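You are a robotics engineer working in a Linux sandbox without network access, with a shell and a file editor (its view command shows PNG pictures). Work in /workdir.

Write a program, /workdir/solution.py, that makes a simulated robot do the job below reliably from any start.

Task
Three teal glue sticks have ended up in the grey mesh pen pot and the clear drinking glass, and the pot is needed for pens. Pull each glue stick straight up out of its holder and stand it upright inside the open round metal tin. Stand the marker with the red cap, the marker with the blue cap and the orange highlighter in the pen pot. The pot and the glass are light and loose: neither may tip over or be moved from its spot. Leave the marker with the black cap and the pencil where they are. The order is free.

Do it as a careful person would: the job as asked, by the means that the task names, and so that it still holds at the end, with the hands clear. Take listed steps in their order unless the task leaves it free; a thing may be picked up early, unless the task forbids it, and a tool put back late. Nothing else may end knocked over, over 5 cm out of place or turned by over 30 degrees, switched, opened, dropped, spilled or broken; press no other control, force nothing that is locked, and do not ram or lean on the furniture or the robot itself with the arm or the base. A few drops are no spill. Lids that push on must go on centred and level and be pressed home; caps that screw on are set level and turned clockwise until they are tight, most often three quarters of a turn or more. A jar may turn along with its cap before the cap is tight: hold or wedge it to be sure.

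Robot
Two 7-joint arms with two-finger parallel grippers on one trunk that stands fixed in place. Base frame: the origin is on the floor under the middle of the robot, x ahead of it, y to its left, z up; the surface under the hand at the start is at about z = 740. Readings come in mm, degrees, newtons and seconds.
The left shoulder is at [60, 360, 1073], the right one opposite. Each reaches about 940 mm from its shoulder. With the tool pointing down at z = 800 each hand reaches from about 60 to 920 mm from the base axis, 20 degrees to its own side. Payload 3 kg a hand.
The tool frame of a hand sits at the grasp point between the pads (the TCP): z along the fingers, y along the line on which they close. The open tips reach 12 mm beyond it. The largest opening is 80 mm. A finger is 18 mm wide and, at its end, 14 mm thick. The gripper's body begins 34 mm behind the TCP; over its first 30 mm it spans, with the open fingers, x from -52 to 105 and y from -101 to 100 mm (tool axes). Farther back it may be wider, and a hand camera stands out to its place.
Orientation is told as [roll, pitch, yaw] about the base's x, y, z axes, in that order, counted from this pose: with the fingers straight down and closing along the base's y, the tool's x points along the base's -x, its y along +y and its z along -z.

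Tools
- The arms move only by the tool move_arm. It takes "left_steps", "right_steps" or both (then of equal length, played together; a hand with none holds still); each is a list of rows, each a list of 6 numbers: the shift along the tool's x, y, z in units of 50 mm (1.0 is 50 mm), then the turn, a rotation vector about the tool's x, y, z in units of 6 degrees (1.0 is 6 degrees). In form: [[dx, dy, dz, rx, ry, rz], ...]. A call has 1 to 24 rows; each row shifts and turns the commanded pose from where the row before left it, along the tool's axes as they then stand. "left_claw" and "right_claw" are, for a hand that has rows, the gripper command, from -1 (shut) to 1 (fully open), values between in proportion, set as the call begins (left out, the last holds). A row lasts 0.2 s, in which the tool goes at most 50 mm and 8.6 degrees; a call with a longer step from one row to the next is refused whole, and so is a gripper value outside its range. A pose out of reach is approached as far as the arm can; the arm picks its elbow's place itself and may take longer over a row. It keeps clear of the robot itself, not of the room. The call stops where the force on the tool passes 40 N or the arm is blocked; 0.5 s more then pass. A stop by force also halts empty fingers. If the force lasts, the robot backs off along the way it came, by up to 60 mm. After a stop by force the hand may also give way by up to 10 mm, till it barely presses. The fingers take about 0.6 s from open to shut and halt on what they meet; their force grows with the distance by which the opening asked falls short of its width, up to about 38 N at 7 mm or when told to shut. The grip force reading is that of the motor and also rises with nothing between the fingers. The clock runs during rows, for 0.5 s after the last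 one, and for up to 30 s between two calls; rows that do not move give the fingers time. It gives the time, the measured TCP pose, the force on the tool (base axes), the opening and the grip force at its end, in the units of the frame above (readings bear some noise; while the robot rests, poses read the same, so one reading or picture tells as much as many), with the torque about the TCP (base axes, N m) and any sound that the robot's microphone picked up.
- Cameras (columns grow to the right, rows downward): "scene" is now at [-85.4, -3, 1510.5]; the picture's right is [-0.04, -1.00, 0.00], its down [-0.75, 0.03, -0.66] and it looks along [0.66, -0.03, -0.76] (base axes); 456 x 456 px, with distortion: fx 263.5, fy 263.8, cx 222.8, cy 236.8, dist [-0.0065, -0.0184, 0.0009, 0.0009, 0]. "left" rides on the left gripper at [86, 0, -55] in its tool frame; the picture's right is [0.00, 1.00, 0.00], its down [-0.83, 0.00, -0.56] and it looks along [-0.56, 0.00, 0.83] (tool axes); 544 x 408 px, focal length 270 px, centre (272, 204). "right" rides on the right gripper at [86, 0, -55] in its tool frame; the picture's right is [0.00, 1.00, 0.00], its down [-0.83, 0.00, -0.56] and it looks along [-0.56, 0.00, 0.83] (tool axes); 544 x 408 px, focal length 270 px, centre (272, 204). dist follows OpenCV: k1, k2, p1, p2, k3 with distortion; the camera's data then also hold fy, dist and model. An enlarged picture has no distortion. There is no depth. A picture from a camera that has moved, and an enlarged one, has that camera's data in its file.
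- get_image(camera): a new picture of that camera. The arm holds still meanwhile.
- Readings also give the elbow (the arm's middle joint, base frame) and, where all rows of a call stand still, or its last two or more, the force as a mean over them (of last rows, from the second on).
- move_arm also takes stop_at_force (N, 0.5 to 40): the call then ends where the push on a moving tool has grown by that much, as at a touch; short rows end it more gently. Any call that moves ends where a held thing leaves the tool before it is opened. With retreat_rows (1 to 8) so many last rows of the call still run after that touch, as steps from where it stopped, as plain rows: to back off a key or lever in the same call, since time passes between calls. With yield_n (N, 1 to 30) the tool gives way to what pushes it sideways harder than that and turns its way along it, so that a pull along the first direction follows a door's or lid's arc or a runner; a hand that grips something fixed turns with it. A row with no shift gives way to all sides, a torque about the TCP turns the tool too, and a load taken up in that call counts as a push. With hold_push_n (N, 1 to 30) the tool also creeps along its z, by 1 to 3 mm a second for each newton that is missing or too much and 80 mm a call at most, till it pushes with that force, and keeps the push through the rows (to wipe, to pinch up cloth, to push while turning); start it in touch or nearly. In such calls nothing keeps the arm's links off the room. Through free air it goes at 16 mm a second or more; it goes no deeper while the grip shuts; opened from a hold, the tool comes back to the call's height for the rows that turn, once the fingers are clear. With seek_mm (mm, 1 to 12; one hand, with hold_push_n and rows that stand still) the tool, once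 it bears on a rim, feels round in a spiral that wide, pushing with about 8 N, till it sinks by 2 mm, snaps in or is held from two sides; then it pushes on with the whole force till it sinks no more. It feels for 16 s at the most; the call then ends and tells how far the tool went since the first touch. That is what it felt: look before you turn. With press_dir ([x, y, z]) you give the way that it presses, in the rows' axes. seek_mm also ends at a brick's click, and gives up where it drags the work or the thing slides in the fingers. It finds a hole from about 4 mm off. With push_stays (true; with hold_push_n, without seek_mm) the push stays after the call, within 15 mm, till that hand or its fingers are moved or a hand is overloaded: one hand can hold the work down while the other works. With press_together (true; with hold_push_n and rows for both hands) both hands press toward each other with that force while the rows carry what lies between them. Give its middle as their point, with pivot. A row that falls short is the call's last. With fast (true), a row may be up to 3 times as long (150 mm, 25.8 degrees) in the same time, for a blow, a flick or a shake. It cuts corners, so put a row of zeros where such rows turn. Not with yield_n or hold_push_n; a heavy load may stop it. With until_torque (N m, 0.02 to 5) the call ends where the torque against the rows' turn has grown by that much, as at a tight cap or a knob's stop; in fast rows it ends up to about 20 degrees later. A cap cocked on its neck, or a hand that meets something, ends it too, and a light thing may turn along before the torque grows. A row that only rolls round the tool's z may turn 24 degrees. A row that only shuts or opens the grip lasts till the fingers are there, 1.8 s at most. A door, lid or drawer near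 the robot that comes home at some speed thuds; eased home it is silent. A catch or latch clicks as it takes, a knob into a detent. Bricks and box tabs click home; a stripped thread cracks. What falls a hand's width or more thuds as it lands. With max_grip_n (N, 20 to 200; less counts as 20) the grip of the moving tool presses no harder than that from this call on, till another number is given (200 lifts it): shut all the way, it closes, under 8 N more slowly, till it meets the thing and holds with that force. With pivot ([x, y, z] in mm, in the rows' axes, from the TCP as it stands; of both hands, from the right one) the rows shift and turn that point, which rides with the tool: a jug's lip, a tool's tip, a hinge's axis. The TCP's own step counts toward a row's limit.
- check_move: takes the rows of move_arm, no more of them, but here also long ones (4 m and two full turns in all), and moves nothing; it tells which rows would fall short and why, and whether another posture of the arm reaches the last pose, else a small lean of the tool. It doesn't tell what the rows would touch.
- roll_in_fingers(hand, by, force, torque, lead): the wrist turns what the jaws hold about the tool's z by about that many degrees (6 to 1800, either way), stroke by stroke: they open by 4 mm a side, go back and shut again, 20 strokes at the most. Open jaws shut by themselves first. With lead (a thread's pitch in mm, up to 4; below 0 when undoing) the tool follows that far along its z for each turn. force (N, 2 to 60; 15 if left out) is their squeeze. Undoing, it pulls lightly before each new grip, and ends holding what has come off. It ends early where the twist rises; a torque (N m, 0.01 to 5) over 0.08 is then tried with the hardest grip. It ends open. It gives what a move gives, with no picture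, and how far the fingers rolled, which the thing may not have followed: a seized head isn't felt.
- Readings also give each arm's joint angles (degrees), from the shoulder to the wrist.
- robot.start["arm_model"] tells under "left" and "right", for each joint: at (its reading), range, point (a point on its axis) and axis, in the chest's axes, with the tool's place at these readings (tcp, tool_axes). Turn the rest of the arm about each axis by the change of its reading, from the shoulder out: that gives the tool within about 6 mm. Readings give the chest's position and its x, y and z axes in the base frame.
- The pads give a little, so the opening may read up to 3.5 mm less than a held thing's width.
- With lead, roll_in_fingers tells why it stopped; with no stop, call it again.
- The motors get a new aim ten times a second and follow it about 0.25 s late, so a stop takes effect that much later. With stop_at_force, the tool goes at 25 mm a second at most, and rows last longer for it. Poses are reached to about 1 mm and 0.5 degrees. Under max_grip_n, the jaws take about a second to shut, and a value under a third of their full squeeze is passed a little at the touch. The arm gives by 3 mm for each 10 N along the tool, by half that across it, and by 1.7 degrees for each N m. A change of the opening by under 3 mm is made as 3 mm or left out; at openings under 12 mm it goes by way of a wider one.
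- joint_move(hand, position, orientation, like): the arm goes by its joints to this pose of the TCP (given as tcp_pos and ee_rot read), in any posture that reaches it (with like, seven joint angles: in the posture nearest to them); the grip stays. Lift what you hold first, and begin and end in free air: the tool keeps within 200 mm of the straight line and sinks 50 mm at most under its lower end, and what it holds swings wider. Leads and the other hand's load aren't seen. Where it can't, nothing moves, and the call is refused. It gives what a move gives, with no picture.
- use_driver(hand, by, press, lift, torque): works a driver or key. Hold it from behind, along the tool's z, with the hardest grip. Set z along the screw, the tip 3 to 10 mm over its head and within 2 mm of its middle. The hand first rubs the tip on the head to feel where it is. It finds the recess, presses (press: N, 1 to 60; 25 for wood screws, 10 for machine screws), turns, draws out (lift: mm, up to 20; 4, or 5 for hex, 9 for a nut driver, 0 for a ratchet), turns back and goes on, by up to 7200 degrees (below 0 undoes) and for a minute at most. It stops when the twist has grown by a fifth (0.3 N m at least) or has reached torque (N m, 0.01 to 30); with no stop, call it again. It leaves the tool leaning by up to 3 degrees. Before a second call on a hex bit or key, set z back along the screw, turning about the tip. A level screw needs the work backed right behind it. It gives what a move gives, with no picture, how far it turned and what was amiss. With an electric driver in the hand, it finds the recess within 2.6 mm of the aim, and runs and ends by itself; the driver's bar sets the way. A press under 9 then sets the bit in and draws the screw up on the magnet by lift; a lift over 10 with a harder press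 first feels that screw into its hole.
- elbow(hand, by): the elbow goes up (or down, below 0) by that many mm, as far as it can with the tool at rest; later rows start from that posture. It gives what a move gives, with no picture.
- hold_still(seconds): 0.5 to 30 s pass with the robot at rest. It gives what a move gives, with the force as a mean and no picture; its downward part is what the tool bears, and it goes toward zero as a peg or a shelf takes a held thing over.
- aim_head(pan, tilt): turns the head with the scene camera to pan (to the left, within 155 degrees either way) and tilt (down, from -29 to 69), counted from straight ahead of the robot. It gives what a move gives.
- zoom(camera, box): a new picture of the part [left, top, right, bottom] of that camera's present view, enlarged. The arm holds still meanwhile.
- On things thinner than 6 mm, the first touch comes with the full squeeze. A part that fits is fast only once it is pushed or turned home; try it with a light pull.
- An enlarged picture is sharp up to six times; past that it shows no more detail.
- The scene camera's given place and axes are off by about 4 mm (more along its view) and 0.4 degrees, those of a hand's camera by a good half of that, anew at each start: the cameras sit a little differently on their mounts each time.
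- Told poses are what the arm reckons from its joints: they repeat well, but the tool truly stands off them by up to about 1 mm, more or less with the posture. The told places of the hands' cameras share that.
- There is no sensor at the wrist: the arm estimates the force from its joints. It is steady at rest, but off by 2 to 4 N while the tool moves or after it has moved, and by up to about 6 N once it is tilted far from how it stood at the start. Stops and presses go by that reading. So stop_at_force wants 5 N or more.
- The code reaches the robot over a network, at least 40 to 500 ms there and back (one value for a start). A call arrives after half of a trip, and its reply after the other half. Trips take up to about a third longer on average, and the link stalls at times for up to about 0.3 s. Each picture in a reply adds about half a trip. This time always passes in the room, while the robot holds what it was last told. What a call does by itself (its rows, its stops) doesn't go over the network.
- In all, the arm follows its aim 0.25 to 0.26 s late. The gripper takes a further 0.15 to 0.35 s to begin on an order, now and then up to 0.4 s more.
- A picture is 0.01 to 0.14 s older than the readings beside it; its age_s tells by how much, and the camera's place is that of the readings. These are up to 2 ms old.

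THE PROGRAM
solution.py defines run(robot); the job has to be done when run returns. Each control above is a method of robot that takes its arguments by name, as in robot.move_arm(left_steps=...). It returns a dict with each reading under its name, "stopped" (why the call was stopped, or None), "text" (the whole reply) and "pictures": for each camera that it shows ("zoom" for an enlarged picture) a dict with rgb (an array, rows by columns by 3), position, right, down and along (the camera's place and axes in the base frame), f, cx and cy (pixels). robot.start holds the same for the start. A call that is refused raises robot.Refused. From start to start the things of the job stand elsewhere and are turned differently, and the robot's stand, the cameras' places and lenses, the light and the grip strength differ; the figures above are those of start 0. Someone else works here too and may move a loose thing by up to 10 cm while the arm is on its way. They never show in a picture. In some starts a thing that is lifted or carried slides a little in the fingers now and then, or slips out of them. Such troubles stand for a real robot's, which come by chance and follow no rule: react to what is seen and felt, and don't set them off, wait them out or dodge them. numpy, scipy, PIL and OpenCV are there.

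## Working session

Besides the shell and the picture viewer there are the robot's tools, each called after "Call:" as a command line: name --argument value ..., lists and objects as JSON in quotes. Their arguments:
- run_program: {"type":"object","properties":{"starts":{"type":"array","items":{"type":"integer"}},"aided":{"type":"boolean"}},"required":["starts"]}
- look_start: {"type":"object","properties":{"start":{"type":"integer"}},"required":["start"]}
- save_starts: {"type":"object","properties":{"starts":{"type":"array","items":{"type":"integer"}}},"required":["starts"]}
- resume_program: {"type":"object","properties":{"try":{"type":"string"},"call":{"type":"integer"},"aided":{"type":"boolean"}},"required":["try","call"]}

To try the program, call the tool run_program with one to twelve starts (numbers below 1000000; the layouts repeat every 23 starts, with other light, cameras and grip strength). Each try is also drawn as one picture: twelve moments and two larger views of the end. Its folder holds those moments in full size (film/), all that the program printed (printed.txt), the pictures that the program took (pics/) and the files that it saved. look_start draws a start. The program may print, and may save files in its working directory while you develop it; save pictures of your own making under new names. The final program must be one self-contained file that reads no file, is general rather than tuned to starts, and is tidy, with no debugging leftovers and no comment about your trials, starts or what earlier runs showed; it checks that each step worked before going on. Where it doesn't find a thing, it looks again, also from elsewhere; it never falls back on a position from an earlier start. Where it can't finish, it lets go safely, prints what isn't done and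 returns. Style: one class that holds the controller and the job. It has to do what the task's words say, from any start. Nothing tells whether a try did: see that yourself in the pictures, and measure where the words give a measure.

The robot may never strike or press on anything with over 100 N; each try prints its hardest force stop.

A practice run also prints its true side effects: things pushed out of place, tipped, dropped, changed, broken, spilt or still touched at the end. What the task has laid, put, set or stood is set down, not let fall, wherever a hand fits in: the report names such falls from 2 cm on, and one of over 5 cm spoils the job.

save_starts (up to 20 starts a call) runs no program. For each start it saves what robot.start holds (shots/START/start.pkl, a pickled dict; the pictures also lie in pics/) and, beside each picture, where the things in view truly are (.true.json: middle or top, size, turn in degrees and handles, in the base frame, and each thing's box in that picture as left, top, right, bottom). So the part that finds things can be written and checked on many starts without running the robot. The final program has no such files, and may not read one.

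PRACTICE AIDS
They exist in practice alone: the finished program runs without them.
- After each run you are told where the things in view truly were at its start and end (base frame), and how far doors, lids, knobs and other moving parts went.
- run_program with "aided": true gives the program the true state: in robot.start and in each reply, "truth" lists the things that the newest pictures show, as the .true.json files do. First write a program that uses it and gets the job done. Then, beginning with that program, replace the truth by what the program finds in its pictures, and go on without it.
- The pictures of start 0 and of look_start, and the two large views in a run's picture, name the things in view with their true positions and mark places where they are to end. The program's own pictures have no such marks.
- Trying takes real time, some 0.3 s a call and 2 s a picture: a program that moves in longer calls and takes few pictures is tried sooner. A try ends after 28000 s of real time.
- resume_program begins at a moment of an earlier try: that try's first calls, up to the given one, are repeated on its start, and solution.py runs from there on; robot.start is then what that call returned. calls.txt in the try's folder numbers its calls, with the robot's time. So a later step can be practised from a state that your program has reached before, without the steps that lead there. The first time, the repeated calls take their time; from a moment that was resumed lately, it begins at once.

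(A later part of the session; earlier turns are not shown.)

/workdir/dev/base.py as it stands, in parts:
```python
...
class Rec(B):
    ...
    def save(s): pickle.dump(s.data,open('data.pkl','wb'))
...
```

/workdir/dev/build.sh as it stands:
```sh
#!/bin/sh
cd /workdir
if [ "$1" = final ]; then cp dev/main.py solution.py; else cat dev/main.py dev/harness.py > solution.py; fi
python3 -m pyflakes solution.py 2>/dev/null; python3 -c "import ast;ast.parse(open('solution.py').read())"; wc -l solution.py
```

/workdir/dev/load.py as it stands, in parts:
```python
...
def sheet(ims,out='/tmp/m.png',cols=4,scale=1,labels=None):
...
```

```bash
cd /workdir && sed -n 860,1448p solution.py | head -c 29500
```

```text
        others = [other for other in self.rods if other is not rod]
        cap = rod.tail + np.mean(rod.kind.bands[-1][:2]) * rod.axis
        fit = self.fit_rod(rod.name, self.without(views, others), [*cap[:2], *rod.axis],
                           [3, 3, 0.04, 0.04, 0.02], others)
        if fit.quality < (0.28 if self.holder_of(rod) else 0.45):
            raise RuntimeError(f"the {rod.name} is not where it was")
        rod.tail, rod.axis = fit.tail, fit.axis

    def held_views(self):
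        """Views of the held rod from its own hand, and from the other hand, which turns to it."""
        hand, rod = self.held.hand, self.carried()
        other, points = OTHER[hand], cylinder_points(*self.ends(rod), 45)
        position = PARKING * [1, SIDE[other], 1]
        self.travel(other, position, bearing(rod.tail - position), -28)
        views = [self.make_view(eye, self.shoot(eye, points), self.measured(eye), self.opening(eye))
                 for eye in (hand, other)]
        self.hide_fingers(views[1], self.measured(hand), self.opening(hand))
        return views

    def refit_held(self):
        """Look at how the held rod sits in the fingers. Returns how far its ends lay off."""
        held, views = self.held, self.held_views()
        position, axes = self.measured(held.hand)

        def shifted(slips):
            """Tails and axes after a turn about the pads and a slide along and across the rod."""
            turns = Rotation.from_euler("y", slips[:, :1], degrees=True)
            along = turns.apply(held.axis)
            return PAD + turns.apply(held.tail - PAD) + slips[:, 1:2] * along \
                + slips[:, 2:3] * np.cross(along, [0, 1, 0]), along

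        def score(slips, widths=(0.5, 1.5)):
            """The last two numbers of a slip let the other hand's view lie a little off."""
            tails, along = shifted(slips)
            fit = -np.abs(slips) @ [0.002, 0.002, 0.02, 0.02, 0.02]
            for view, off in zip(views, (0, slips[:, 3:] @ views[1].axes[:, :2].T)):
                pose = position + tails @ axes.T + off, along @ axes.T
                fit += self.edge_score(held.name, view, *pose, widths) \
                    + 0.6 * self.rod_score(held.name, [view], *pose, widths, 0.3)
            return fit

        grid = np.array(list(product(np.arange(-60.0, 61, 3), np.arange(-24.0, 25, 4), [0], [0], [0])))
        starts = grid[np.argmax(score(grid, (2.0, 4.0)))], np.zeros(5)
        slip, _ = max((self.climb(score, start, [2, 2, 1, 1.5, 1.5]) for start in starts),
                      key=lambda fit: fit[1])
        before = self.ends(held)
        held.tail, held.axis = (values[0] for values in shifted(slip[None]))
        return np.linalg.norm(np.subtract(self.ends(held), before), axis=1).max()

    # --------------------------------------------------------- map of the desk

    def map_desk(self, views):
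        """Map the distances from the desk's edge, from all that lies on the desk, and from clutter:
        what never showed light."""
        xs, ys = (np.arange(low, high, CELL) for low, high in WORK_AREA.T)
        points = np.dstack([*np.meshgrid(xs, ys, indexing="ij"), np.full((len(xs), len(ys)), DESK)])
        bare, lit = (self.desk["bare"], self.desk["lit"]) if self.desk else (False, False)
        for view in views:
            layer = self.sample(view, np.dstack([view.maps["desk"], view.light, view.seen]), points)
            bare = bare | (layer[..., 0] * layer[..., 2] > 0.6)
            lit = lit | ((layer[..., 2] > 0.99) & (layer[..., 1] > -1.1))
        patches = cv2.morphologyEx(bare.astype(np.uint8), cv2.MORPH_OPEN, np.ones((7, 7)))
        _, labels, stats, _ = cv2.connectedComponentsWithStats(patches)
        top = np.zeros_like(patches)
        hull = cv2.convexHull(cv2.findNonZero((labels == 1 + np.argmax(stats[1:, 4])).astype(np.uint8)))
        cv2.fillConvexPoly(top, hull, 1)
        top = np.maximum.accumulate(top)      # the desk goes on behind what stands on it
        clutter = cv2.morphologyEx((top & ~lit).astype(np.uint8), cv2.MORPH_OPEN, np.ones((11, 11)))
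        for _ in range(13):                   # a glossy side mirrors the desk, and so shows light
            clutter = cv2.dilate(clutter, np.ones((3, 3))) & ~patches
        clutter = np.maximum.accumulate(clutter)

        def distance(mask):
            return CELL * cv2.distanceTransform(np.pad(mask, 1), cv2.DIST_L2, 5)[1:-1, 1:-1]

        self.desk = {"bare": bare, "lit": lit, "edge": distance(top) - distance(1 - top),
                     "free": distance(cv2.medianBlur(bare.astype(np.uint8), 3)),
                     "clutter": CELL * cv2.distanceTransform(1 - clutter, cv2.DIST_L2, 5)}

    def map_value(self, layer, points):
        """A layer of the map under points in the base frame."""
        cells = ((points[..., :2] - WORK_AREA[0]) / CELL).astype(int)
        cells = np.clip(cells, 0, np.array(self.desk[layer].shape) - 1)
        return self.desk[layer][cells[..., 0], cells[..., 1]]

    def inland(self, position):
        """The nearest place ahead of a position that is well over the desk."""
        ahead = position + np.arange(0, 200, 10)[:, None] * heading(0)
        return ahead[np.argmax(np.minimum(self.map_value("edge", ahead), 120))]

    def clearance(self, points, rods, margin=12):
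        """Distance of points from the holders' walls, the given rods and a margin round the clutter."""
        z = points[..., 2]
        gap = corner_distance(self.map_value("clutter", points) - margin, z - CLUTTER_TOP)
        for holder in self.holders.values():
            radial = np.linalg.norm(points[..., :2] - holder.centre, axis=-1)
            wall = np.maximum(holder.bore - radial, radial - holder.radius)
            gap = np.minimum(gap, corner_distance(wall, z - DESK - holder.height))
        for rod in rods:
            offset = points - np.mean(self.ends(rod), 0)
            along = offset @ rod.axis
            radial = np.linalg.norm(offset - along[..., None] * rod.axis, axis=-1)
            gap = np.minimum(gap, corner_distance(radial - rod.kind.radius,
                                                  abs(along) - rod.kind.length / 2))
        return gap

    # ----------------------------------------------------------- looking round

    def survey(self, vantage):
        """Wide views of the desk from both hands. The first ones also calibrate the cameras."""
        x, outer, inner, z = vantage
        stops = [("left", outer), ("right", -inner), ("right", -outer), ("left", inner)]
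        views, shots = [], []
        self.make_room_for("left")
        for hand, y in stops:
            self.travel(hand, [x, y, z])
            if self.cameras:
                views.append(self.snap(hand))
            else:
                shots.append((hand, self.shoot(hand), self.measured(hand), self.opening(hand)))
        for hand in SIDE if shots else ():
            start = (self.robot.start["pictures"][hand], self.start_poses[hand])
            self.calibrate(hand, [start] + [shot[1:3] for shot in shots if shot[0] == hand])
        return views + [self.make_view(*shot) for shot in shots]

    def look(self, hand, name, direction):
        """An enlarged view down into a holder, along this bearing."""
        holder, yaw = self.holders[name], direction / 2
        position = np.array([*holder.centre, 0.0])
        position[2] = self.cruise_height(hand, position)
        height = position[2] - CAMERA_PLACE[2] - DESK - holder.height
        position += CAMERA_PLACE[0] * heading(yaw) - (holder.radius / 2 + 0.53 * height) * heading(direction)
        self.travel(hand, *within_reach(hand, position, yaw))
        return self.snap(hand, self.holder_points(name))

    def nearest_first(self, hand, name, directions):
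        """Directions for looks into a holder, beginning on the side where the hand is."""
        return sorted(directions, reverse=bool(self.aim[hand].position[1] < self.holders[name].centre[1]))

    def inspect(self, hand, name, directions):
        """Look into a holder from two sides, and note its place and the missing rods that are in it."""
        self.make_room_for(hand)
        views = [self.look(hand, name, direction) for direction in self.nearest_first(hand, name, directions)]
        self.refit_holder(name, views)
        self.find_rods(views, name, 0.28)

    def nearer_hand(self, name):
        return "left" if self.holders[name].centre[1] > 70 else "right"

    def take_stock(self):
        """Find all things anew, looking again from elsewhere while any is missing."""
        self.rods, found = [], False
        for hand in SIDE:
            self.rise(hand)
            if not self.holds(hand):
                self.set_opening(hand, 80)
        for hand in filter(self.twisted, SIDE):
            self.park(hand)
        for directions in LOOKS:
            views = self.survey(next(self.vantages))
            self.map_desk(views)
            found = found or self.find_holders(views)
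            if not found:
                continue
            self.find_rods(views, None, 0.55)
            for name in ("glass", "tin", "pot"):
                self.inspect(self.nearer_hand(name), name, directions)
            if not any(map(self.missing, RODS)):
                return
        if not found:
            raise RuntimeError("the tin, the pot and the glass are not all to be seen")
        self.find_rods(views, None, 0.42)

    # ---------------------------------------------------------------- planning

    def body_gap(self, hand, positions, axes, spheres, rods, **margin):
        """At each pose, the least distance of the wrist and of spheres in the tool frame from all things."""
        centres = np.concatenate([positions[:, None] + spheres[:, :3] @ axes.transpose(0, 2, 1),
                                  arm_shape(hand, positions, axes).wrist[:, None]], 1)
        gaps = np.minimum(self.clearance(centres, rods, **margin), centres[..., 2] - DESK)
        return (gaps - np.append(spheres[:, 3], 65)).min(1)

    def hand_gap(self, hand, options, rods):
        """For each option, the least distance of the fingers and the hand from other things."""
        positions = np.array([option.position for option in options])
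        axes = tool_axes(*np.array([(option.yaw, option.pitch) for option in options]).T)
        shut, opened = (positions[:, None] + finger_points(widths).reshape(len(options), -1, 3)
                        @ axes.transpose(0, 2, 1)
                        for widths in np.array([(option.width, option.opening) for option in options]).T)
        gaps = [self.clearance(points, rods).min(1)
                for points in (shut, opened, opened + 12 * UP, opened + 28 * UP)]
        return np.min(gaps + [self.body_gap(hand, positions, axes, hand_spheres(), rods)], 0)

    @staticmethod
    def within_range(hand, options):
        """The options that this arm can take, from above too, with the cost of its strain added."""
        positions = np.array([option.position for option in options])
        yaws, pitches = np.array([(option.yaw, option.pitch) for option in options]).T
        axes = tool_axes(yaws, pitches)
        arm, raised = (arm_shape(hand, positions + lift * UP, axes) for lift in (0, options[0].hover))
        outward = bearing((arm.wrist - SHOULDER * [1, SIDE[hand], 1]).T)
        low, high = WRIST_TURN
        offset = (SIDE[hand] * (yaws - outward) - low) % 360 + low
        turn = offset + (arm.turn - offset + 180) % 360 - 180
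        length, bend = np.maximum(arm.length, raised.length), np.minimum(arm.bend, raised.bend)
        fine = (low < turn) & (turn < high) & (length < REACH) & (bend > 18)
        cost = 0.004 * abs(offset) + 0.001 * length + 0.025 * np.maximum(length - REACH + 50, 0) \
            + 0.12 * np.maximum(42 - bend, 0) + 0.05 * np.maximum(turn - high + 20, 0)
        return [altered(options[i], hand=hand, cost=options[i].cost + cost[i],
                        yaw=outward[i] + SIDE[hand] * offset[i]) for i in np.flatnonzero(fine)]

    def rate(self, options, hands, rods, enough):
        """The options that these hands can take; each mm that a gap lacks to be enough adds to the cost."""
        rated = []
        for hand in hands if options else ():
            own = self.within_range(hand, options)
            for first in range(0, len(own), 400):
                part = own[first:first + 400]
                for option, gap in zip(part, self.hand_gap(hand, part, rods)):
                    option.gap = min(gap, option.gap)
                    option.cost += max(enough - option.gap, 0)
                    rated += [option] if gap > 0 else []
        return rated

    def best(self, rated):
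        """The cheapest option to which the robot finds the way."""
        for _ in range(12):
            if not rated:
                break
            choice = min(rated, key=lambda option: option.cost)
            self.make_room_for(choice.hand)
            goals = self.route(choice.hand, choice.position + choice.hover * UP, choice.yaw, choice.pitch)
            if self.reaches(choice.hand, goals + [(choice.position, choice.yaw, choice.pitch)]):
                return choice
            rated = [option for option in rated if option.hand != choice.hand
                     or np.hypot(option.yaw - choice.yaw, option.pitch - choice.pitch) > 8]
        return None

    @staticmethod
    def grasp(position, yaw, pitch, radius, gap, cost, style=None, spare=3.0, stroke=None):
        """A way to take a rod, or with a stroke to drag it; the fingers may stop short by spare.

        Grasps of one style hold a rod much alike; those of none only serve to lay it elsewhere.
        """
        return Record(position=position, yaw=yaw, pitch=pitch, width=2 * radius, opening=2 * (radius + gap),
                      gap=gap, cost=cost, style=style, spare=spare, stroke=stroke, hover=HOVER)

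    def top_grasps(self, rod):
        """Ways to take a standing or leaning rod by its upper end, if need be over a holder's rim.

        The fingertips reach down the rod by the overlap; it passes their middle by the offset.
        """
        foot, top = sorted(self.ends(rod), key=lambda end: end[2])
        up, place = unit(top - foot), self.holder_of(rod)
        lean, overlaps = np.degrees(np.arccos(min(up[2], 1))), [19, 26]
        if place:
            overlaps.append(np.clip(top[2] - DESK - HOLDERS[place].height - 0.5, 2.4, 22))
        if lean < 3:
            turns = [(yaw, pitch) for yaw in range(0, 360, 15) for pitch in (0, -12)]
        else:
            turns = [(bearing(up) + 90 - 90 * way, way * lean * part)
                     for way in (1, -1) for part in (-0.8, -0.4, 0, 0.5, 1)]
            overlaps += [7, 12, 16, 22, 29, 36]
        for yaw, pitch in turns:
            axes = tool_axes(yaw, pitch)
            for overlap, offset, gap in product(overlaps, np.linspace(-6.6, 6.6, 7), (2.2, 5)):
                cost = 0.03 * offset ** 2 + 0.05 * abs(pitch) + 0.08 * abs(26 - overlap) \
                    + 0.4 * max(15 - overlap, 0)
                yield self.grasp(top - (overlap - 3) * up - axes @ [offset, 0, FINGERTIP - 3], yaw, pitch,
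                                 rod.kind.radius, gap, cost, ("top", round(up @ axes[:, 0] * 3)),
                                 spare=max(overlap - 1.7, 1.5))

    def side_grasps(self, rod):
        """Ways to take a lying rod: near an end, so that it can be stood up, or else anywhere."""
        kind = rod.kind
        for (end, way), inset, pitch, gap in product(zip(self.ends(rod), (-1, 1)), (kind.grip, 8, 35, 55),
                                                     (30, 22, 0), (3, 6, 12)):
            position, angle = end - inset * way * rod.axis, np.radians(pitch)
            position[2] = max(position[2] - 2, DESK + FINGERTIP * np.cos(angle) + 9 * np.sin(angle) + 1)
            yield self.grasp(position, bearing(way * rod.axis), pitch, kind.radius, gap,
                             0.1 * (30 - pitch) + 0.25 * max(kind.grip - inset, 0),
                             (way, pitch) if inset <= kind.grip else None)

    def grip(self, rod, hand, position, axes):
        """A rod as a hand holds it that takes it in this pose."""
        return Record(name=rod.name, kind=rod.kind, hand=hand, width=2 * rod.kind.radius, bumps=[],
                      tail=(rod.tail - position) @ axes * [1, 0, 1], axis=unit(rod.axis @ axes * [1, 0, 1]))

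    def grasps(self, rod, others, hands):
        """Rated ways to take a rod, with the cost of bringing it home from that grip."""
        options = self.top_grasps(rod) if abs(rod.axis[2]) > 0.5 else self.side_grasps(rod)
        rated, outlooks = self.rate(list(options), hands, others, 10), {}
        for option in sorted(rated, key=lambda option: option.cost):
            key = option.hand, option.style
            if option.style and key not in outlooks:
                held = self.grip(rod, option.hand, option.position, tool_axes(option.yaw, option.pitch))
                spots = self.releases(held, rod.kind.home, others)
                outlooks[key] = min([DETOUR] + [spot.cost for spot in spots])
            option.cost += outlooks.get(key, DETOUR)
        return rated

    def effort(self, rod, others):
        """The cost of bringing a rod home from where it rests; the more hemmed in, the higher."""
        room = self.clearance(np.array(self.ends(rod)), others).max()
        costs = [option.cost for option in self.grasps(rod, others, SIDE)]
        return min(costs + [4 * DETOUR - 0.1 * min(room, 150)])

    def drags(self, rod, others, hands):
        """Rated ways to draw a lying rod along its axis, with the shut fingertips pressed on it.

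        Tilted fingers bear on it with an edge, which has to lie across the rod.
        """
        kind, line, touches, rated = rod.kind, np.linspace(*self.ends(rod), 12), [], []
        for s, turn, pitch in product((7, 20, kind.length / 2, kind.length - 20, kind.length - 7),
                                      range(0, 360, 15), (0, -25, 20, 35, 45)):
            yaw, askew = bearing(rod.axis) + turn, abs(np.sin(np.radians(turn))) * bool(pitch)
            edge = tool_axes(yaw, pitch) @ [-6.5 * np.sign(pitch), 0, FINGERTIP]
            if askew < 0.75:
                touches.append(self.grasp(rod.tail + s * rod.axis + kind.radius * UP - edge, yaw, pitch,
                                          0, 0, 3 * askew, spare=4.0))
        for way in (1, -1):
            gaps = self.hand_gap("left", touches, others)
            for length in range(25, 126, 25):
                stroke = way * length * unit(rod.axis * [1, 1, 0])
                if self.clearance(line + stroke, others, 0).min() < kind.radius - 2.5 \
                        or self.map_value("edge", line[6] + stroke) < 55:
                    break
                drawn = [altered(touch, position=touch.position + stroke) for touch in touches]
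                gaps = np.minimum(gaps, self.hand_gap("left", drawn, others))
                if gaps.max() > 0:
                    cost = self.effort(altered(rod, tail=rod.tail + stroke), others) + 0.02 * length
                    rated += self.rate([altered(touch, gap=gap, stroke=stroke, cost=touch.cost + cost)
                                        for touch, gap in zip(touches, gaps) if gap > 0], hands, others, 6)
        return rated

    def hover_height(self, grasp, others):
        """The least height over a grasp at which the wide open hand is well clear of all things."""
        heights = HOVER + np.arange(0, 90, 12)
        gaps = self.hand_gap(grasp.hand, [altered(grasp, position=grasp.position + height * UP, opening=80)
                                          for height in heights], others)
        return heights[np.argmax(gaps >= min(SWOOP + 2, gaps.max() - 3))]

    def plan_grasp(self, rod, planned=None):
        """How to take a rod so that it can be set down well, or else how to drag it free.

        It is much as already planned, or else the more at random the more tries have failed.
        """
        others = [other for other in self.rods if other is not rod]
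        loose = abs(rod.axis[2]) < 0.2 and not self.holder_of(rod)
        for ways in (self.grasps, self.drags) if loose else (self.grasps,):
            rated = ways(rod, others, [planned.hand] if planned else SIDE)
            for option in rated:
                if planned:
                    option.cost += 0.1 * np.linalg.norm(option.position - planned.position) \
                        + 2 * np.linalg.norm(heading(option.yaw) - heading(planned.yaw))
                else:
                    option.cost += 1.5 * max(self.failures.count(rod.name) - 1, 0) * self.random.random()
            if choice := self.best(rated):
                return altered(choice, hover=self.hover_height(choice, others))
        return None

    def releases(self, held, place, rods):
        """Rated ways to stand a held rod in a holder, or to put it on the desk if place is None."""
        kind = held.kind
        top, foot = sorted(self.ends(held), key=np.linalg.norm)
        down = unit(foot - top)
        pitch, point, rest = -np.degrees(np.arctan2(down[0], down[2])), foot, 0.0
        if place:
            if not -80 < pitch < 60 or (place == "tin" and down @ held.axis > 0):
                return []
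            holder = self.holders[place]
            middle = np.append(holder.centre, DESK + holder.floor)
            slot = holder.slots[min(sum(self.holder_of(rod) == place for rod in rods), 2)]
            spots = [middle + part * holder.ring * heading(slot + angle)
                     for part, step in ((1, 15), (0.75, 30), (0.5, 45)) for angle in range(0, 360, step)]
            costs = [0.1 * np.linalg.norm(spot - spots[0]) for spot in spots]
            yaws, hover = range(-150, 151, 10), holder.height + 45
            enough = min(holder.bore - holder.ring - kind.radius, 14) + 4 * len(held.bumps)
        else:
            if not -40 < pitch < 65:
                pitch, point, rest = pitch - 90 * np.sign(pitch), (foot + top) / 2, kind.radius
            spots = [np.array([x, y, DESK + rest])
                     for x, y in product(range(520, 721, 25), range(-440, 441, 40))
                     if self.map_value("edge", np.array([x, y])) > 85]
            costs = [0.03 * abs(y - self.holders[kind.home].centre[1]) + 0.1 * max(x - 650, 0)
                     for x, y, _ in spots]
            yaws, hover, enough = range(-180, 180, 45), 45, 25
        spots, costs, options = np.array(spots), np.array(costs), []
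        for bump in held.bumps:
            costs += 10 * ramp(np.linalg.norm(spots - bump, axis=1), 4 * kind.radius, 0)
        for yaw in yaws:
            axes = tool_axes(yaw, pitch)
            points = spots[:, None] + (np.linspace(top, foot, 15) - point) @ axes.T
            gaps = self.clearance(points, rods).min(1) - kind.radius
            covered = (not place) * ramp(self.map_value("free", points).min(1), 25, 5)
            options += [Record(position=spot - axes @ point, yaw=yaw, pitch=pitch, gap=gap, place=place,
                               spot=spot, cost=cost, hover=hover,
                               width=held.width, opening=held.width + RELEASE)
                        for spot, cost, gap in zip(spots, costs + 12 * covered, gaps) if gap > -1.5]
        return self.rate(options, [held.hand], rods, enough)

    def lay_downs(self):
        """Rated ways to put the held rod on the desk, the best of them where it is easily taken again."""
        rated = self.releases(self.held, None, self.rods)
        for _ in range(25 if rated else 0):
            spot = min(rated, key=lambda option: option.cost)
            effort = self.effort(self.carried((spot.position, tool_axes(spot.yaw, spot.pitch))), self.rods)
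            if effort < DETOUR:
                break
            for option in rated:
                if abs(option.yaw - spot.yaw) < 1 and np.linalg.norm(option.position - spot.position) < 90:
                    option.cost += effort
        return rated

    # ----------------------------------------------------------------- the job

    def approach(self, rod, grasp):
        """Go just above a grasp, and plan it anew from a close look. Returns the new grasp."""
        hand, place = grasp.hand, self.holder_of(rod)
        aside = [self.look(hand, place, self.nearest_first(hand, place, LOOKS[0])[0])] if place else []
        for _ in range(3):
            planned = grasp
            self.travel(hand, grasp.position + grasp.hover * UP, grasp.yaw, grasp.pitch)
            scene = self.holder_points(place) if place else cylinder_points(*self.ends(rod), 35)
            view = self.snap(hand, scene)
            if place and self.refit_holder(place, [view]) > 5:
                raise RuntimeError(f"the {place} has been moved")
            self.refit_rod(rod, [view] + aside)
            grasp = self.plan_grasp(rod, planned)
            if grasp is None:
                raise RuntimeError(f"the {hand} hand cannot get at the {rod.name}")
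            if np.linalg.norm(grasp.position - planned.position) < 12 and abs(grasp.yaw - planned.yaw) < 20:
                return grasp
        raise RuntimeError(f"the {rod.name} shows differently at each look")

    def fetch(self, rod, grasp):
        """Take a rod and pull it straight up."""
        hand, grasp = grasp.hand, self.approach(rod, grasp)
        self.set_opening(hand, grasp.opening)
        self.move(hand, [(grasp.position + height * UP, grasp.yaw, grasp.pitch)
                         for height in (grasp.hover, grasp.hover - SWOOP)])
        if self.lower(hand, grasp.position) > grasp.spare:
            raise RuntimeError(f"the fingers met something on their way to the {rod.name}")
        if grasp.stroke is not None:
            self.drag(hand, grasp.stroke)
            raise RuntimeError(f"the {rod.name} was drawn into the open")
        self.set_opening(hand, 0)
        width = self.opening(hand)
        if not -4 < width - 2 * rod.kind.radius < 3.5:
            self.set_opening(hand, grasp.opening)
            raise RuntimeError(f"the fingers did not close on the {rod.name}")
        self.placed[rod.name] = [self.foot(other) for other in self.rods
                                 if other.name == rod.name and self.is_home(other)]
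        self.rods = [other for other in self.rods if other is not rod]
        self.held = self.grip(rod, hand, *self.measured(hand))
        self.held.width = max(width, self.held.width)
        x, y, z = self.aim[hand].position
        clear = self.carry_heights(hand, np.array([[x, y, grasp.yaw, grasp.pitch]]))[0]
        self.shift(hand, np.array([x, y, max(clear, z + HEADROOM)]), speed=80)

    def hover(self, place):
        """Take the held rod over the spot where it is to be set down. Returns that spot."""
        held = self.held
        spot = place and self.best(self.releases(held, place, self.rods)) or self.best(self.lay_downs())
        if spot is None:
            raise RuntimeError(f"there is no room to put the {held.name} down")
        self.travel(held.hand, spot.position + spot.hover * UP, spot.yaw, spot.pitch)
        return spot

    def put_down(self, place):
        """Set the held rod down in a holder, or on the desk to be taken again in a better way."""
        hand, name = self.held.hand, self.held.name
        self.hover(place)
        for _ in range(3):
            moved = self.refit_held()
            spot = self.hover(place)
            if moved < 12:
                break
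        else:
            raise RuntimeError(f"the {name} keeps shifting in the fingers")
        if self.lower(hand, spot.position, beyond=6) > 7:
            self.held.bumps.append(spot.spot)
            raise RuntimeError(f"the {name} met something on its way down")
        if spot.place:
            self.placed[name].append(self.foot(self.carried()))
        self.let_go()
        return spot.place

    def let_go(self):
        """Open the fingers a little, and leave the rod where it is."""
        held = self.held
        self.rods.append(self.carried())
        self.held = None
        self.set_opening(held.hand, held.width + RELEASE)
        self.rise(held.hand)

    def deliver(self):
        """Bring the held rod to its holder, and see that it stands there."""
        hand, name, home = self.held.hand, self.held.name, self.held.kind.home
        if self.put_down(home) is None:
            raise RuntimeError(f"the {name} was put on the desk for a better grip")
        count = len(self.contents(home))
        self.rods = [rod for rod in self.rods if self.holder_of(rod) != home]
        for directions in LOOKS:
            self.inspect(hand if home == "pot" else self.nearer_hand(home), home, directions)
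            if len(self.contents(home)) >= count:
                return
        raise RuntimeError(f"the {name} does not show in the {home}")

    def is_home(self, rod):
        """Whether a rod stands in its holder, and was set down there rather than let fall."""
        home, spots = rod.kind.home, self.placed[rod.name]
        standing = rod.axis[2] > 0.99 if home == "tin" else abs(rod.axis[2]) > 0.5
        if not standing or self.holder_of(rod) != home:
            return False
        return sum(other.name == rod.name for other in self.contents(home)) <= len(spots) \
            or any(np.linalg.norm(self.foot(rod) - spot) < 15 for spot in 
```

```bash
cd /workdir && sed -n 1385,1448p solution.py; ls runs/026_start133 runs/026_start133/pics | head -30; cat /tmp/l.py; grep -n "hold_push" runs/026_start133/calls.txt | cut -c1-300
```

```text
        for rod in waiting:
            for hand in filter(self.twisted, SIDE):
                self.park(hand)
            grasp = self.plan_grasp(rod)
            if grasp:
                return rod, grasp
        return None

    def work(self):
        """Move rods until none of those noted can be moved. Returns whether any was."""
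        moved = bool(self.held)
        if self.held:
            self.deliver()
        while job := self.next_job():
            self.failures.append(job[0].name)
            self.fetch(*job)
            self.deliver()
            self.failures.pop()
            moved = True
        return moved

    def not_done(self):
        """What is left of the job, in words."""
        return [f"{name} not seen" for name in RODS for _ in range(self.missing(name))] \
            + [f"{rod.name} not stood in the {rod.kind.home}" for rod in self.rods if not self.is_home(rod)]

    def withdraw(self):
        """Put down what is still held, and take the hands out of the way."""
        if self.held:
            hand = self.held.hand
            try:
                self.rise(hand)
                self.put_down(None)
            except (RuntimeError, self.robot.Refused):
                if self.held:
                    self.rise(hand)
                    self.shift(hand, self.inland(self.aim[hand].position))
                    self.lower(hand, self.aim[hand].position * [1, 1, 0] + DESK * UP)
                    self.let_go()
        for hand in SIDE:
            self.rise(hand)
            self.park(hand)

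    def run(self):
        """Work until a fresh look at the whole desk shows that nothing is left to do."""
        idle = 0
        for _ in range(ROUNDS):
            try:
                self.take_stock()
                idle = 0 if self.work() else idle + 1
                if idle > 2 or (idle and not self.not_done()):
                    break
            except (RuntimeError, self.robot.Refused) as trouble:
                print(f"Looking again: {trouble}.")
        try:
            self.withdraw()
        except (RuntimeError, self.robot.Refused) as trouble:
            print(f"Could not withdraw: {trouble}.")
        left = self.not_done()
        print("Not done: " + "; ".join(left) + "." if left else "Done.")


def run(robot):
    DeskJob(robot).run()
runs/026_start133:
calls.txt
film
film.png
pics
printed.txt
solution.py

runs/026_start133/pics:
000_left.json
000_left.png
000_right.json
000_right.png
000_scene.json
000_scene.png
003_left.json
003_left.png
006_right.json
006_right.png
008_right.json
008_right.png
010_left.json
010_left.png
014_zoom.json
014_zoom.png
017_zoom.json
017_zoom.png
019_zoom.json
019_zoom.png
022_zoom.json
import sys; sys.path.insert(0,'/workdir/dev')
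from load import *
D=load(sys.argv[1]); a,b=int(sys.argv[2]),int(sys.argv[3])
for l in D['log']:
    if a<=l[0]<=b: print(l[0],'t%.1f'%l[1],l[2],l[3],l[4],'w',l[5],'F',l[6],l[7],(l[8] or '')[:40],l[9])
```

```bash
cd /workdir && head -5 runs/026_start133/calls.txt | cut -c1-400; ls runs/026_start133/pics | wc -l; ls runs/026_start133/pics | tr '\n' ' ' | cut -c1-6000; cat dev/harness.py
```

```text
1 2.2 s move_arm
2 4.0 s move_arm
3 4.1 s get_image
4 6.8 s move_arm
5 6.8 s get_image
288
000_left.json 000_left.png 000_right.json 000_right.png 000_scene.json 000_scene.png 003_left.json 003_left.png 006_right.json 006_right.png 008_right.json 008_right.png 010_left.json 010_left.png 014_zoom.json 014_zoom.png 017_zoom.json 017_zoom.png 019_zoom.json 019_zoom.png 022_zoom.json 022_zoom.png 024_zoom.json 024_zoom.png 027_zoom.json 027_zoom.png 031_zoom.json 031_zoom.png 033_zoom.json 033_zoom.png 047_zoom.json 047_zoom.png 048_zoom.json 048_zoom.png 059_zoom.json 059_zoom.png 062_zoom.json 062_zoom.png 067_zoom.json 067_zoom.png 070_zoom.json 070_zoom.png 085_zoom.json 085_zoom.png 086_zoom.json 086_zoom.png 097_zoom.json 097_zoom.png 099_zoom.json 099_zoom.png 103_zoom.json 103_zoom.png 105_zoom.json 105_zoom.png 120_zoom.json 120_zoom.png 121_zoom.json 121_zoom.png 131_zoom.json 131_zoom.png 133_zoom.json 133_zoom.png 138_zoom.json 138_zoom.png 153_left.json 153_left.png 155_right.json 155_right.png 157_right.json 157_right.png 159_left.json 159_left.png 163_zoom.json 163_zoom.png 165_zoom.json 165_zoom.png 167_zoom.json 167_zoom.png 169_zoom.json 169_zoom.png 172_zoom.json 172_zoom.png 174_zoom.json 174_zoom.png 180_zoom.json 180_zoom.png 195_zoom.json 195_zoom.png 196_zoom.json 196_zoom.png 207_zoom.json 207_zoom.png 209_zoom.json 209_zoom.png 213_zoom.json 213_zoom.png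 226_left.json 226_left.png 228_right.json 228_right.png 230_right.json 230_right.png 232_left.json 232_left.png 236_zoom.json 236_zoom.png 238_zoom.json 238_zoom.png 240_zoom.json 240_zoom.png 242_zoom.json 242_zoom.png 244_zoom.json 244_zoom.png 247_zoom.json 247_zoom.png 250_zoom.json 250_zoom.png 264_left.json 264_left.png 266_right.json 266_right.png 268_right.json 268_right.png 271_left.json 271_left.png 274_zoom.json 274_zoom.png 276_zoom.json 276_zoom.png 278_zoom.json 278_zoom.png 280_zoom.json 280_zoom.png 283_zoom.json 283_zoom.png 285_zoom.json 285_zoom.png 288_zoom.json 288_zoom.png 301_left.json 301_left.png 303_right.json 303_right.png 305_right.json 305_right.png 307_left.json 307_left.png 311_zoom.json 311_zoom.png 313_zoom.json 313_zoom.png 315_zoom.json 315_zoom.png 317_zoom.json 317_zoom.png 319_zoom.json 319_zoom.png 321_zoom.json 321_zoom.png 325_zoom.json 325_zoom.png 341_left.json 341_left.png 343_right.json 343_right.png 345_right.json 345_right.png 347_left.json 347_left.png 350_zoom.json 350_zoom.png 352_zoom.json 352_zoom.png 354_zoom.json 354_zoom.png 356_zoom.json 356_zoom.png 359_zoom.json 359_zoom.png 361_zoom.json 361_zoom.png 365_zoom.json 365_zoom.png 379_zoom.json 379_zoom.png 380_zoom.json 380_zoom.png 391_zoom.json 391_zoom.png 393_zoom.json 393_zoom.png 399_zoom.json 399_zoom.png 412_left.json 412_left.png 415_right.json 415_right.png 417_right.json 417_right.png 419_left.json 419_left.png 422_zoom.json 422_zoom.png 424_zoom.json 424_zoom.png 426_zoom.json 426_zoom.png 428_zoom.json 428_zoom.png 430_zoom.json 430_zoom.png 432_zoom.json 432_zoom.png 436_zoom.json 436_zoom.png 448_left.json 448_left.png 450_right.json 450_right.png 452_right.json 452_right.png 454_left.json 454_left.png 458_zoom.json 458_zoom.png 460_zoom.json 460_zoom.png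 462_zoom.json 462_zoom.png 464_zoom.json 464_zoom.png 466_zoom.json 466_zoom.png 468_zoom.json 468_zoom.png 471_zoom.json 471_zoom.png 485_left.json 485_left.png 487_right.json 487_right.png 489_right.json 489_right.png 491_left.json 491_left.png 494_zoom.json 494_zoom.png 496_zoom.json 496_zoom.png 498_zoom.json 498_zoom.png 501_zoom.json 501_zoom.png 503_zoom.json 503_zoom.png 505_zoom.json 505_zoom.png 508_zoom.json 508_zoom.png 523_zoom.json 523_zoom.png 524_zoom.json 524_zoom.png 535_zoom.json 535_zoom.png 537_zoom.json 537_zoom.png 542_left.json 542_left.png 544_right.json 544_right.png 546_right.json 546_right.png 548_left.json 548_left.png 552_zoom.json 552_zoom.png 554_zoom.json 554_zoom.png 556_zoom.json 556_zoom.png 558_zoom.json 558_zoom.png 560_zoom.json 560_zoom.png 562_zoom.json 562_zoom.png 


# ---- development harness
import pickle, traceback, time as _time, builtins as _b
_log=open('log.txt','w')
def print(*a):
    _b.print(*a,file=_log,flush=True)
    if str(a[0]).startswith(('Looking','Done','Not done','Could not')): _b.print(*a)
_NM={'glue stick':'glue stick','highlighter':'highlighter','red marker':'marker pen','blue marker':'marker pen'}
_HN={'pot':'pen pot','tin':'cable tin','glass':'tumbler'}
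def _r(x,n=1): return np.round(np.asarray(x,float),n).tolist()
class Proxy:
    def __init__(s,robot): s._r=robot; s.start=robot.start; s.Refused=robot.Refused; s.truth=robot.start.get('truth') or []; s.n=0; s.log=[]
    def __getattr__(s,k):
        f=getattr(s._r,k)
        def g(**kw):
            s.n+=1; r=f(**kw)
            if k in('get_image','zoom'): s.truth=r.get('truth') or []
            if k=='check_move' and 'fall short' in r['text']: print('      check:',r['text'][:230].replace('\n',' '))
            if k=='joint_move': print('      #%d joint_move'%s.n,kw['hand'],[round(q) for q in s.last[kw['hand']+'_joint angles']],'->',[round(q) for q in r[kw['hand']+'_joint angles']])
            if 'left_joint angles' in r: s.last=r
            if k=='move_arm':
                heard=[l for l in r['text'].split('\n') if 'heard' in l]
                h='left' if 'left_steps' in kw else 'right'
                s.log.append((s.n,r['time'],h,r[h+'_tcp_pos'],r[h+'_ee_rot'],r[h+'_grip_width'],r[h+'_ft_force'],[round(q) for q in r[h+'_joint angles']],r['stopped'],r[h+'_elbow']))
                if heard or r['stopped']: print('      #%d t%.0f'%(s.n,r['time']),h,r[h+'_tcp_pos'],'F',r[h+'_ft_force'],(r['stopped'] or '')[:60],heard or '')
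            return r
        return g
class Dbg(DeskJob):
    def __init__(s,robot):
        super().__init__(Proxy(robot)); s.shots=[]; s.tag='start'
    def say(s,*a): print('#%d t%.0f'%(s.robot.n,s.state['time']),*a)
    def shoot(s,hand,points=None):
        p=super().shoot(hand,points)
        import copy
        s.shots.append(dict(n=s.robot.n,tag=s.tag,hand=hand,poses={h:(s.measured(h),s.opening(h)) for h in SIDE},pic=p,pose=s.measured(hand),w=s.opening(hand),truth=s.robot.truth,held=copy.deepcopy(s.held),rods=copy.deepcopy(s.rods),holders=copy.deepcopy(s.holders)))
        return p
    def err(s,rod):
        mid=rod.tail+rod.kind.length/2*rod.axis
        T=[t for t in s.robot.truth if t['name']==_NM[rod.name] and 'centre' in t]
        o=f"{rod.name[:4]}{_r(mid,0)} el{np.degrees(np.arcsin(np.clip(rod.axis[2],-1,1))):.0f} az{bearing(rod.axis):.0f}"
        if hasattr(rod,'quality'): o+=f" q{rod.quality:.2f}"
        if T:
            t=min(T,key=lambda t:np.linalg.norm(mid-t['centre']))
            if np.linalg.norm(mid-t['centre'])<40: o+=f" e{_r(mid-t['centre'])} t{t['tilt']}/{t['yaw']:.0f}"
        return o
    def refit_holder(s,name,views):
        old=s.holders[name].centre
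        d=super().refit_holder(name,views)
        T=[t for t in s.robot.truth if t['name']==_HN[name]]
        print('    ',name,_r(s.holders[name].centre),'q%.2f'%s.hq,'d%.1f'%d,'e',_r(s.holders[name].centre-T[0]['centre'][:2]) if T else '')
        return d
    def fit_holder(s,name,*a):
        c,q=super().fit_holder(name,*a); s.hq=q
        if q<.42: print('     weak',name,_r(c) if c is not None else c,'%.2f'%q)
        return c,q
    def find_rod(s,name,views,place):
        r=super().find_rod(name,views,place)
        if r is not None and r.quality>(.15 if place else .35): print('       ?',place,s.err(r))
        return r
    def fit_rod(s,*a):
        r=super().fit_rod(*a); s.rq=r.quality; return r
    def refit_rod(s,rod,views):
        try: super().refit_rod(rod,views)
        finally: rod.quality=s.rq; print('     refit',s.err(rod))
    def rod_score(s,*a):
        r=super().rod_score(*a); s.last=r; return r
    def climb(s,*a,**k):
        r=super().climb(*a,**k); s.lastclimb=r; return r
    def refit_held(s):
        s.tag='held'; old=s.carried(); r=super().refit_held()
        print('     held',s.err(old),'fit',_r(s.lastclimb[0]),'q%.2f'%s.lastclimb[1],'moved %.1f'%r,'-> '+s.err(s.carried())); return r
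    def survey(s,v): s.tag='survey'; s.say('SURVEY'); return super().survey(v)
    def inspect(s,hand,name,d): s.tag='inspect '+name; s.say('inspect',hand,name,d); super().inspect(hand,name,d)
    def take_stock(s):
        super().take_stock()
        print('     STOCK',[ (r.name[:4],s.holder_of(r),_r(np.mean(s.ends(r),0)[:2]-s.holders['pot'].centre,0),round(float(np.degrees(np.arcsin(np.clip(r.axis[2],-1,1))))),round(float(bearing(r.axis)))) for r in s.rods if not s.is_home(r)],'missing',[n for n in RODS if s.missing(n)]) # TRUTH
    def fetch(s,rod,g): s.tag='fetch'; s.say('FETCH',s.err(rod)); super().fetch(rod,g)
    def deliver(s): s.tag='deliver'; s.say('DELIVER w',s.opening(s.held.hand)); super().deliver()
    def best(s,*a):
        t=_time.process_time(); c=super().best(*a)
        print('     plan',(c.hand,_r(c.position),'yaw %.0f pitch %.0f open %.1f gap %.1f cost %.1f'%(c.yaw,c.pitch,c.opening,c.gap,c.cost),getattr(c,'style',''),getattr(c,'stroke',''),getattr(c,'place','')) if c else None,'%.1fs'%(_time.process_time()-t)); return c
    def lower(s,hand,position,beyond=0.0):
        r=super().lower(hand,position,beyond); s.say('   lowered off',_r(s.measured(hand)[0]-position),'q',[round(q) for q in s.state[hand+'_joint angles']]); return r
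def run(robot):
    j=Dbg(robot)
    try: j.run()
    except BaseException: print('Could not',traceback.format_exc()[-400:])
    j.say('END','lowest elbow',min((l[9] for l in j.robot.log),key=lambda e:e[2]))

    pickle.dump(dict(shots=j.shots,cameras=j.cameras,desk=j.desk,log=j.robot.log,start={k:v for k,v in robot.start.items()}),open('data.pkl','wb'))
```

```bash
cd /workdir && cat > /tmp/sheet.py <<'E'
import sys
from PIL import Image, ImageDraw
run=sys.argv[1]; names=sys.argv[2:]
W,H=400,300
cols=4
im=Image.new('RGB',(W*cols,H*((len(names)+cols-1)//cols)))
import glob
for i,n in enumerate(names):
    f=glob.glob(f'/workdir/runs/{run}/pics/{int(n):03d}_*.png')[0]
    p=Image.open(f).convert('RGB'); p.thumbnail((W,H))
    ImageDraw.Draw(p).text((2,2),n,fill=(255,0,255))
    im.paste(p,((i%cols)*W,(i//cols)*H))
im.save('/tmp/sheet.png')
E
python /tmp/sheet.py 026_start133 6 138 250 288 325 399 436 471 508 523 524 535
```

```text
(no output)
```

View /tmp/sheet.png

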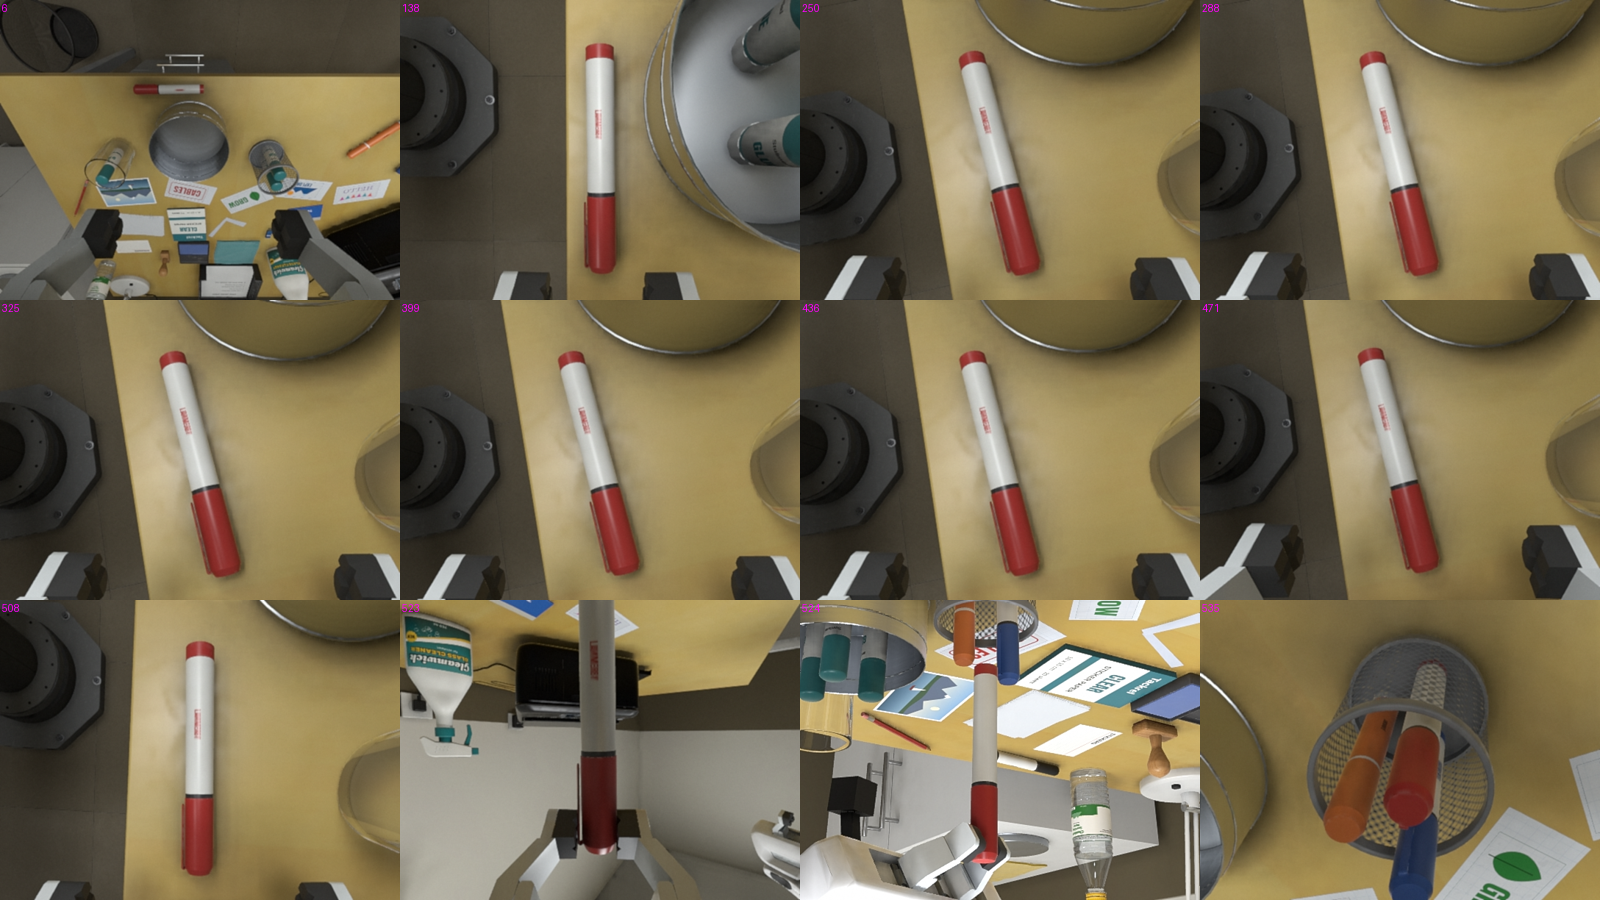

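```bash
cd /workdir/dev && cp main.py main_026.py && ./build.sh && cat /tmp/t.py && cat load.py && sed -n 120,150p ../runs/026_start133/calls.txt | tr '\n' ';'
```

```text
1539 solution.py
import sys; sys.path.insert(0,'/workdir/dev')
from load import *
from test_plan import show,grab,NS
import main as M
def setup(run,n):
    J,D=job(run); J.desk=None
    J.map_desk([J.make_view(d['hand'],d['pic'],d['pose'],d['w']) for d in D['shots'][:4]])
    d=[d for d in D['shots'] if d['n']>=n][0]; J.rods,J.holders=d['rods'],d['holders']
    J.reaches=lambda *a:True; J.make_room_for=lambda h:None
    return J
if __name__=='__main__':
  J=setup('019_start56',173)
  o=J.grasp(np.array([749.7,381.8,755.9]),-68,30,8.7,12,0)
  for z in (0,55,107): o.position[2]=755.9+z; print(J.hand_gap('left',[o],[]))
  J=setup('019_start49',204); r=[r for r in J.rods if r.name=='blue marker'][0]
  g=J.plan_grasp(r); print(show(J,g),g.position); grab(J,r,g)
  print(J.carry_heights('left',np.array([[*g.position[:2],g.yaw,g.pitch]])))
  J=setup('019_start49',235); r=[r for r in J.rods if r.name=='blue marker'][0]; print(J.ends(r),J.map_value('clutter',np.array(J.ends(r))))
  g=J.plan_grasp(r); print(show(J,g))
import pickle,glob,numpy as np
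from PIL import Image, ImageDraw
def load(run): return pickle.load(open(f'/workdir/runs/{run}/data.pkl','rb'))
def sheet(ims,out='/tmp/m.png',cols=4,scale=1,labels=None):
    ims=[Image.fromarray(np.ascontiguousarray(i).astype(np.uint8)).convert('RGB') for i in ims]
    w=max(i.width for i in ims);h=max(i.height for i in ims)
    W=Image.new('RGB',(w*cols,h*((len(ims)+cols-1)//cols))); d=ImageDraw.Draw(W)
    for k,i in enumerate(ims):
        W.paste(i,(w*(k%cols),h*(k//cols)))
        if labels: d.text((w*(k%cols)+3,h*(k//cols)+3),str(labels[k]),fill=(255,0,255))
    if scale!=1: W=W.resize((int(W.width*scale),int(W.height*scale)),Image.LANCZOS)
    W.save(out)
import cv2
def draw(J,view,rgb,rods,col=(255,0,255)):
    import main as M
    im=np.ascontiguousarray(np.clip(rgb,0,255).astype(np.uint8)).copy()
    for r in rods:
        for a,b,rad,c in r.kind.bands:
            P=M.cylinder_points(r.tail+a*r.axis,r.tail+b*r.axis,rad)
            h=cv2.convexHull((np.column_stack(J.project(view,P))*16).astype(np.int32))
            cv2.polylines(im,[h],True,col,1,cv2.LINE_AA,4)
    return im
def job(run):
    import main as M
    from types import SimpleNamespace as NS
    D=load(run); J=M.DeskJob(NS(start=D['start'])); J.cameras=D['cameras']; J.desk=D['desk']; return J,D
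def restore(J,d):
    import copy, main as M
    from base import rpy_of
    J.held,J.rods,J.holders=copy.deepcopy((d['held'],d['rods'],d['holders']))
    h=d['hand']; J.state=dict(J.state); J.state[h+'_tcp_pos']=d['pose'][0]; J.state[h+'_ee_rot']=rpy_of(d['pose'][1]); J.state[h+'_grip_width']=d['w']
    J.shoot=lambda *a:d['pic']
def view(J,d):
    restore(J,d); return J.snap(d['hand'])
120 226.9 s move_arm;121 230.3 s move_arm;122 232.0 s move_arm;123 236.8 s move_arm;124 238.6 s move_arm;125 238.7 s get_image;126 241.3 s move_arm;127 241.5 s get_image;128 244.1 s move_arm;129 244.2 s get_image;130 246.9 s move_arm;131 247.0 s get_image;132 258.2 s move_arm;133 260.2 s move_arm;134 260.3 s zoom;135 263.6 s move_arm;136 263.7 s zoom;137 267.5 s move_arm;138 267.6 s zoom;139 270.9 s move_arm;140 271.0 s zoom;141 276.7 s move_arm;142 276.8 s zoom;143 280.1 s move_arm;144 280.2 s zoom;145 285.2 s move_arm;146 287.4 s joint_move;147 287.6 s check_move;148 291.4 s move_arm;149 291.5 s zoom;150 292.4 s check_move;
```

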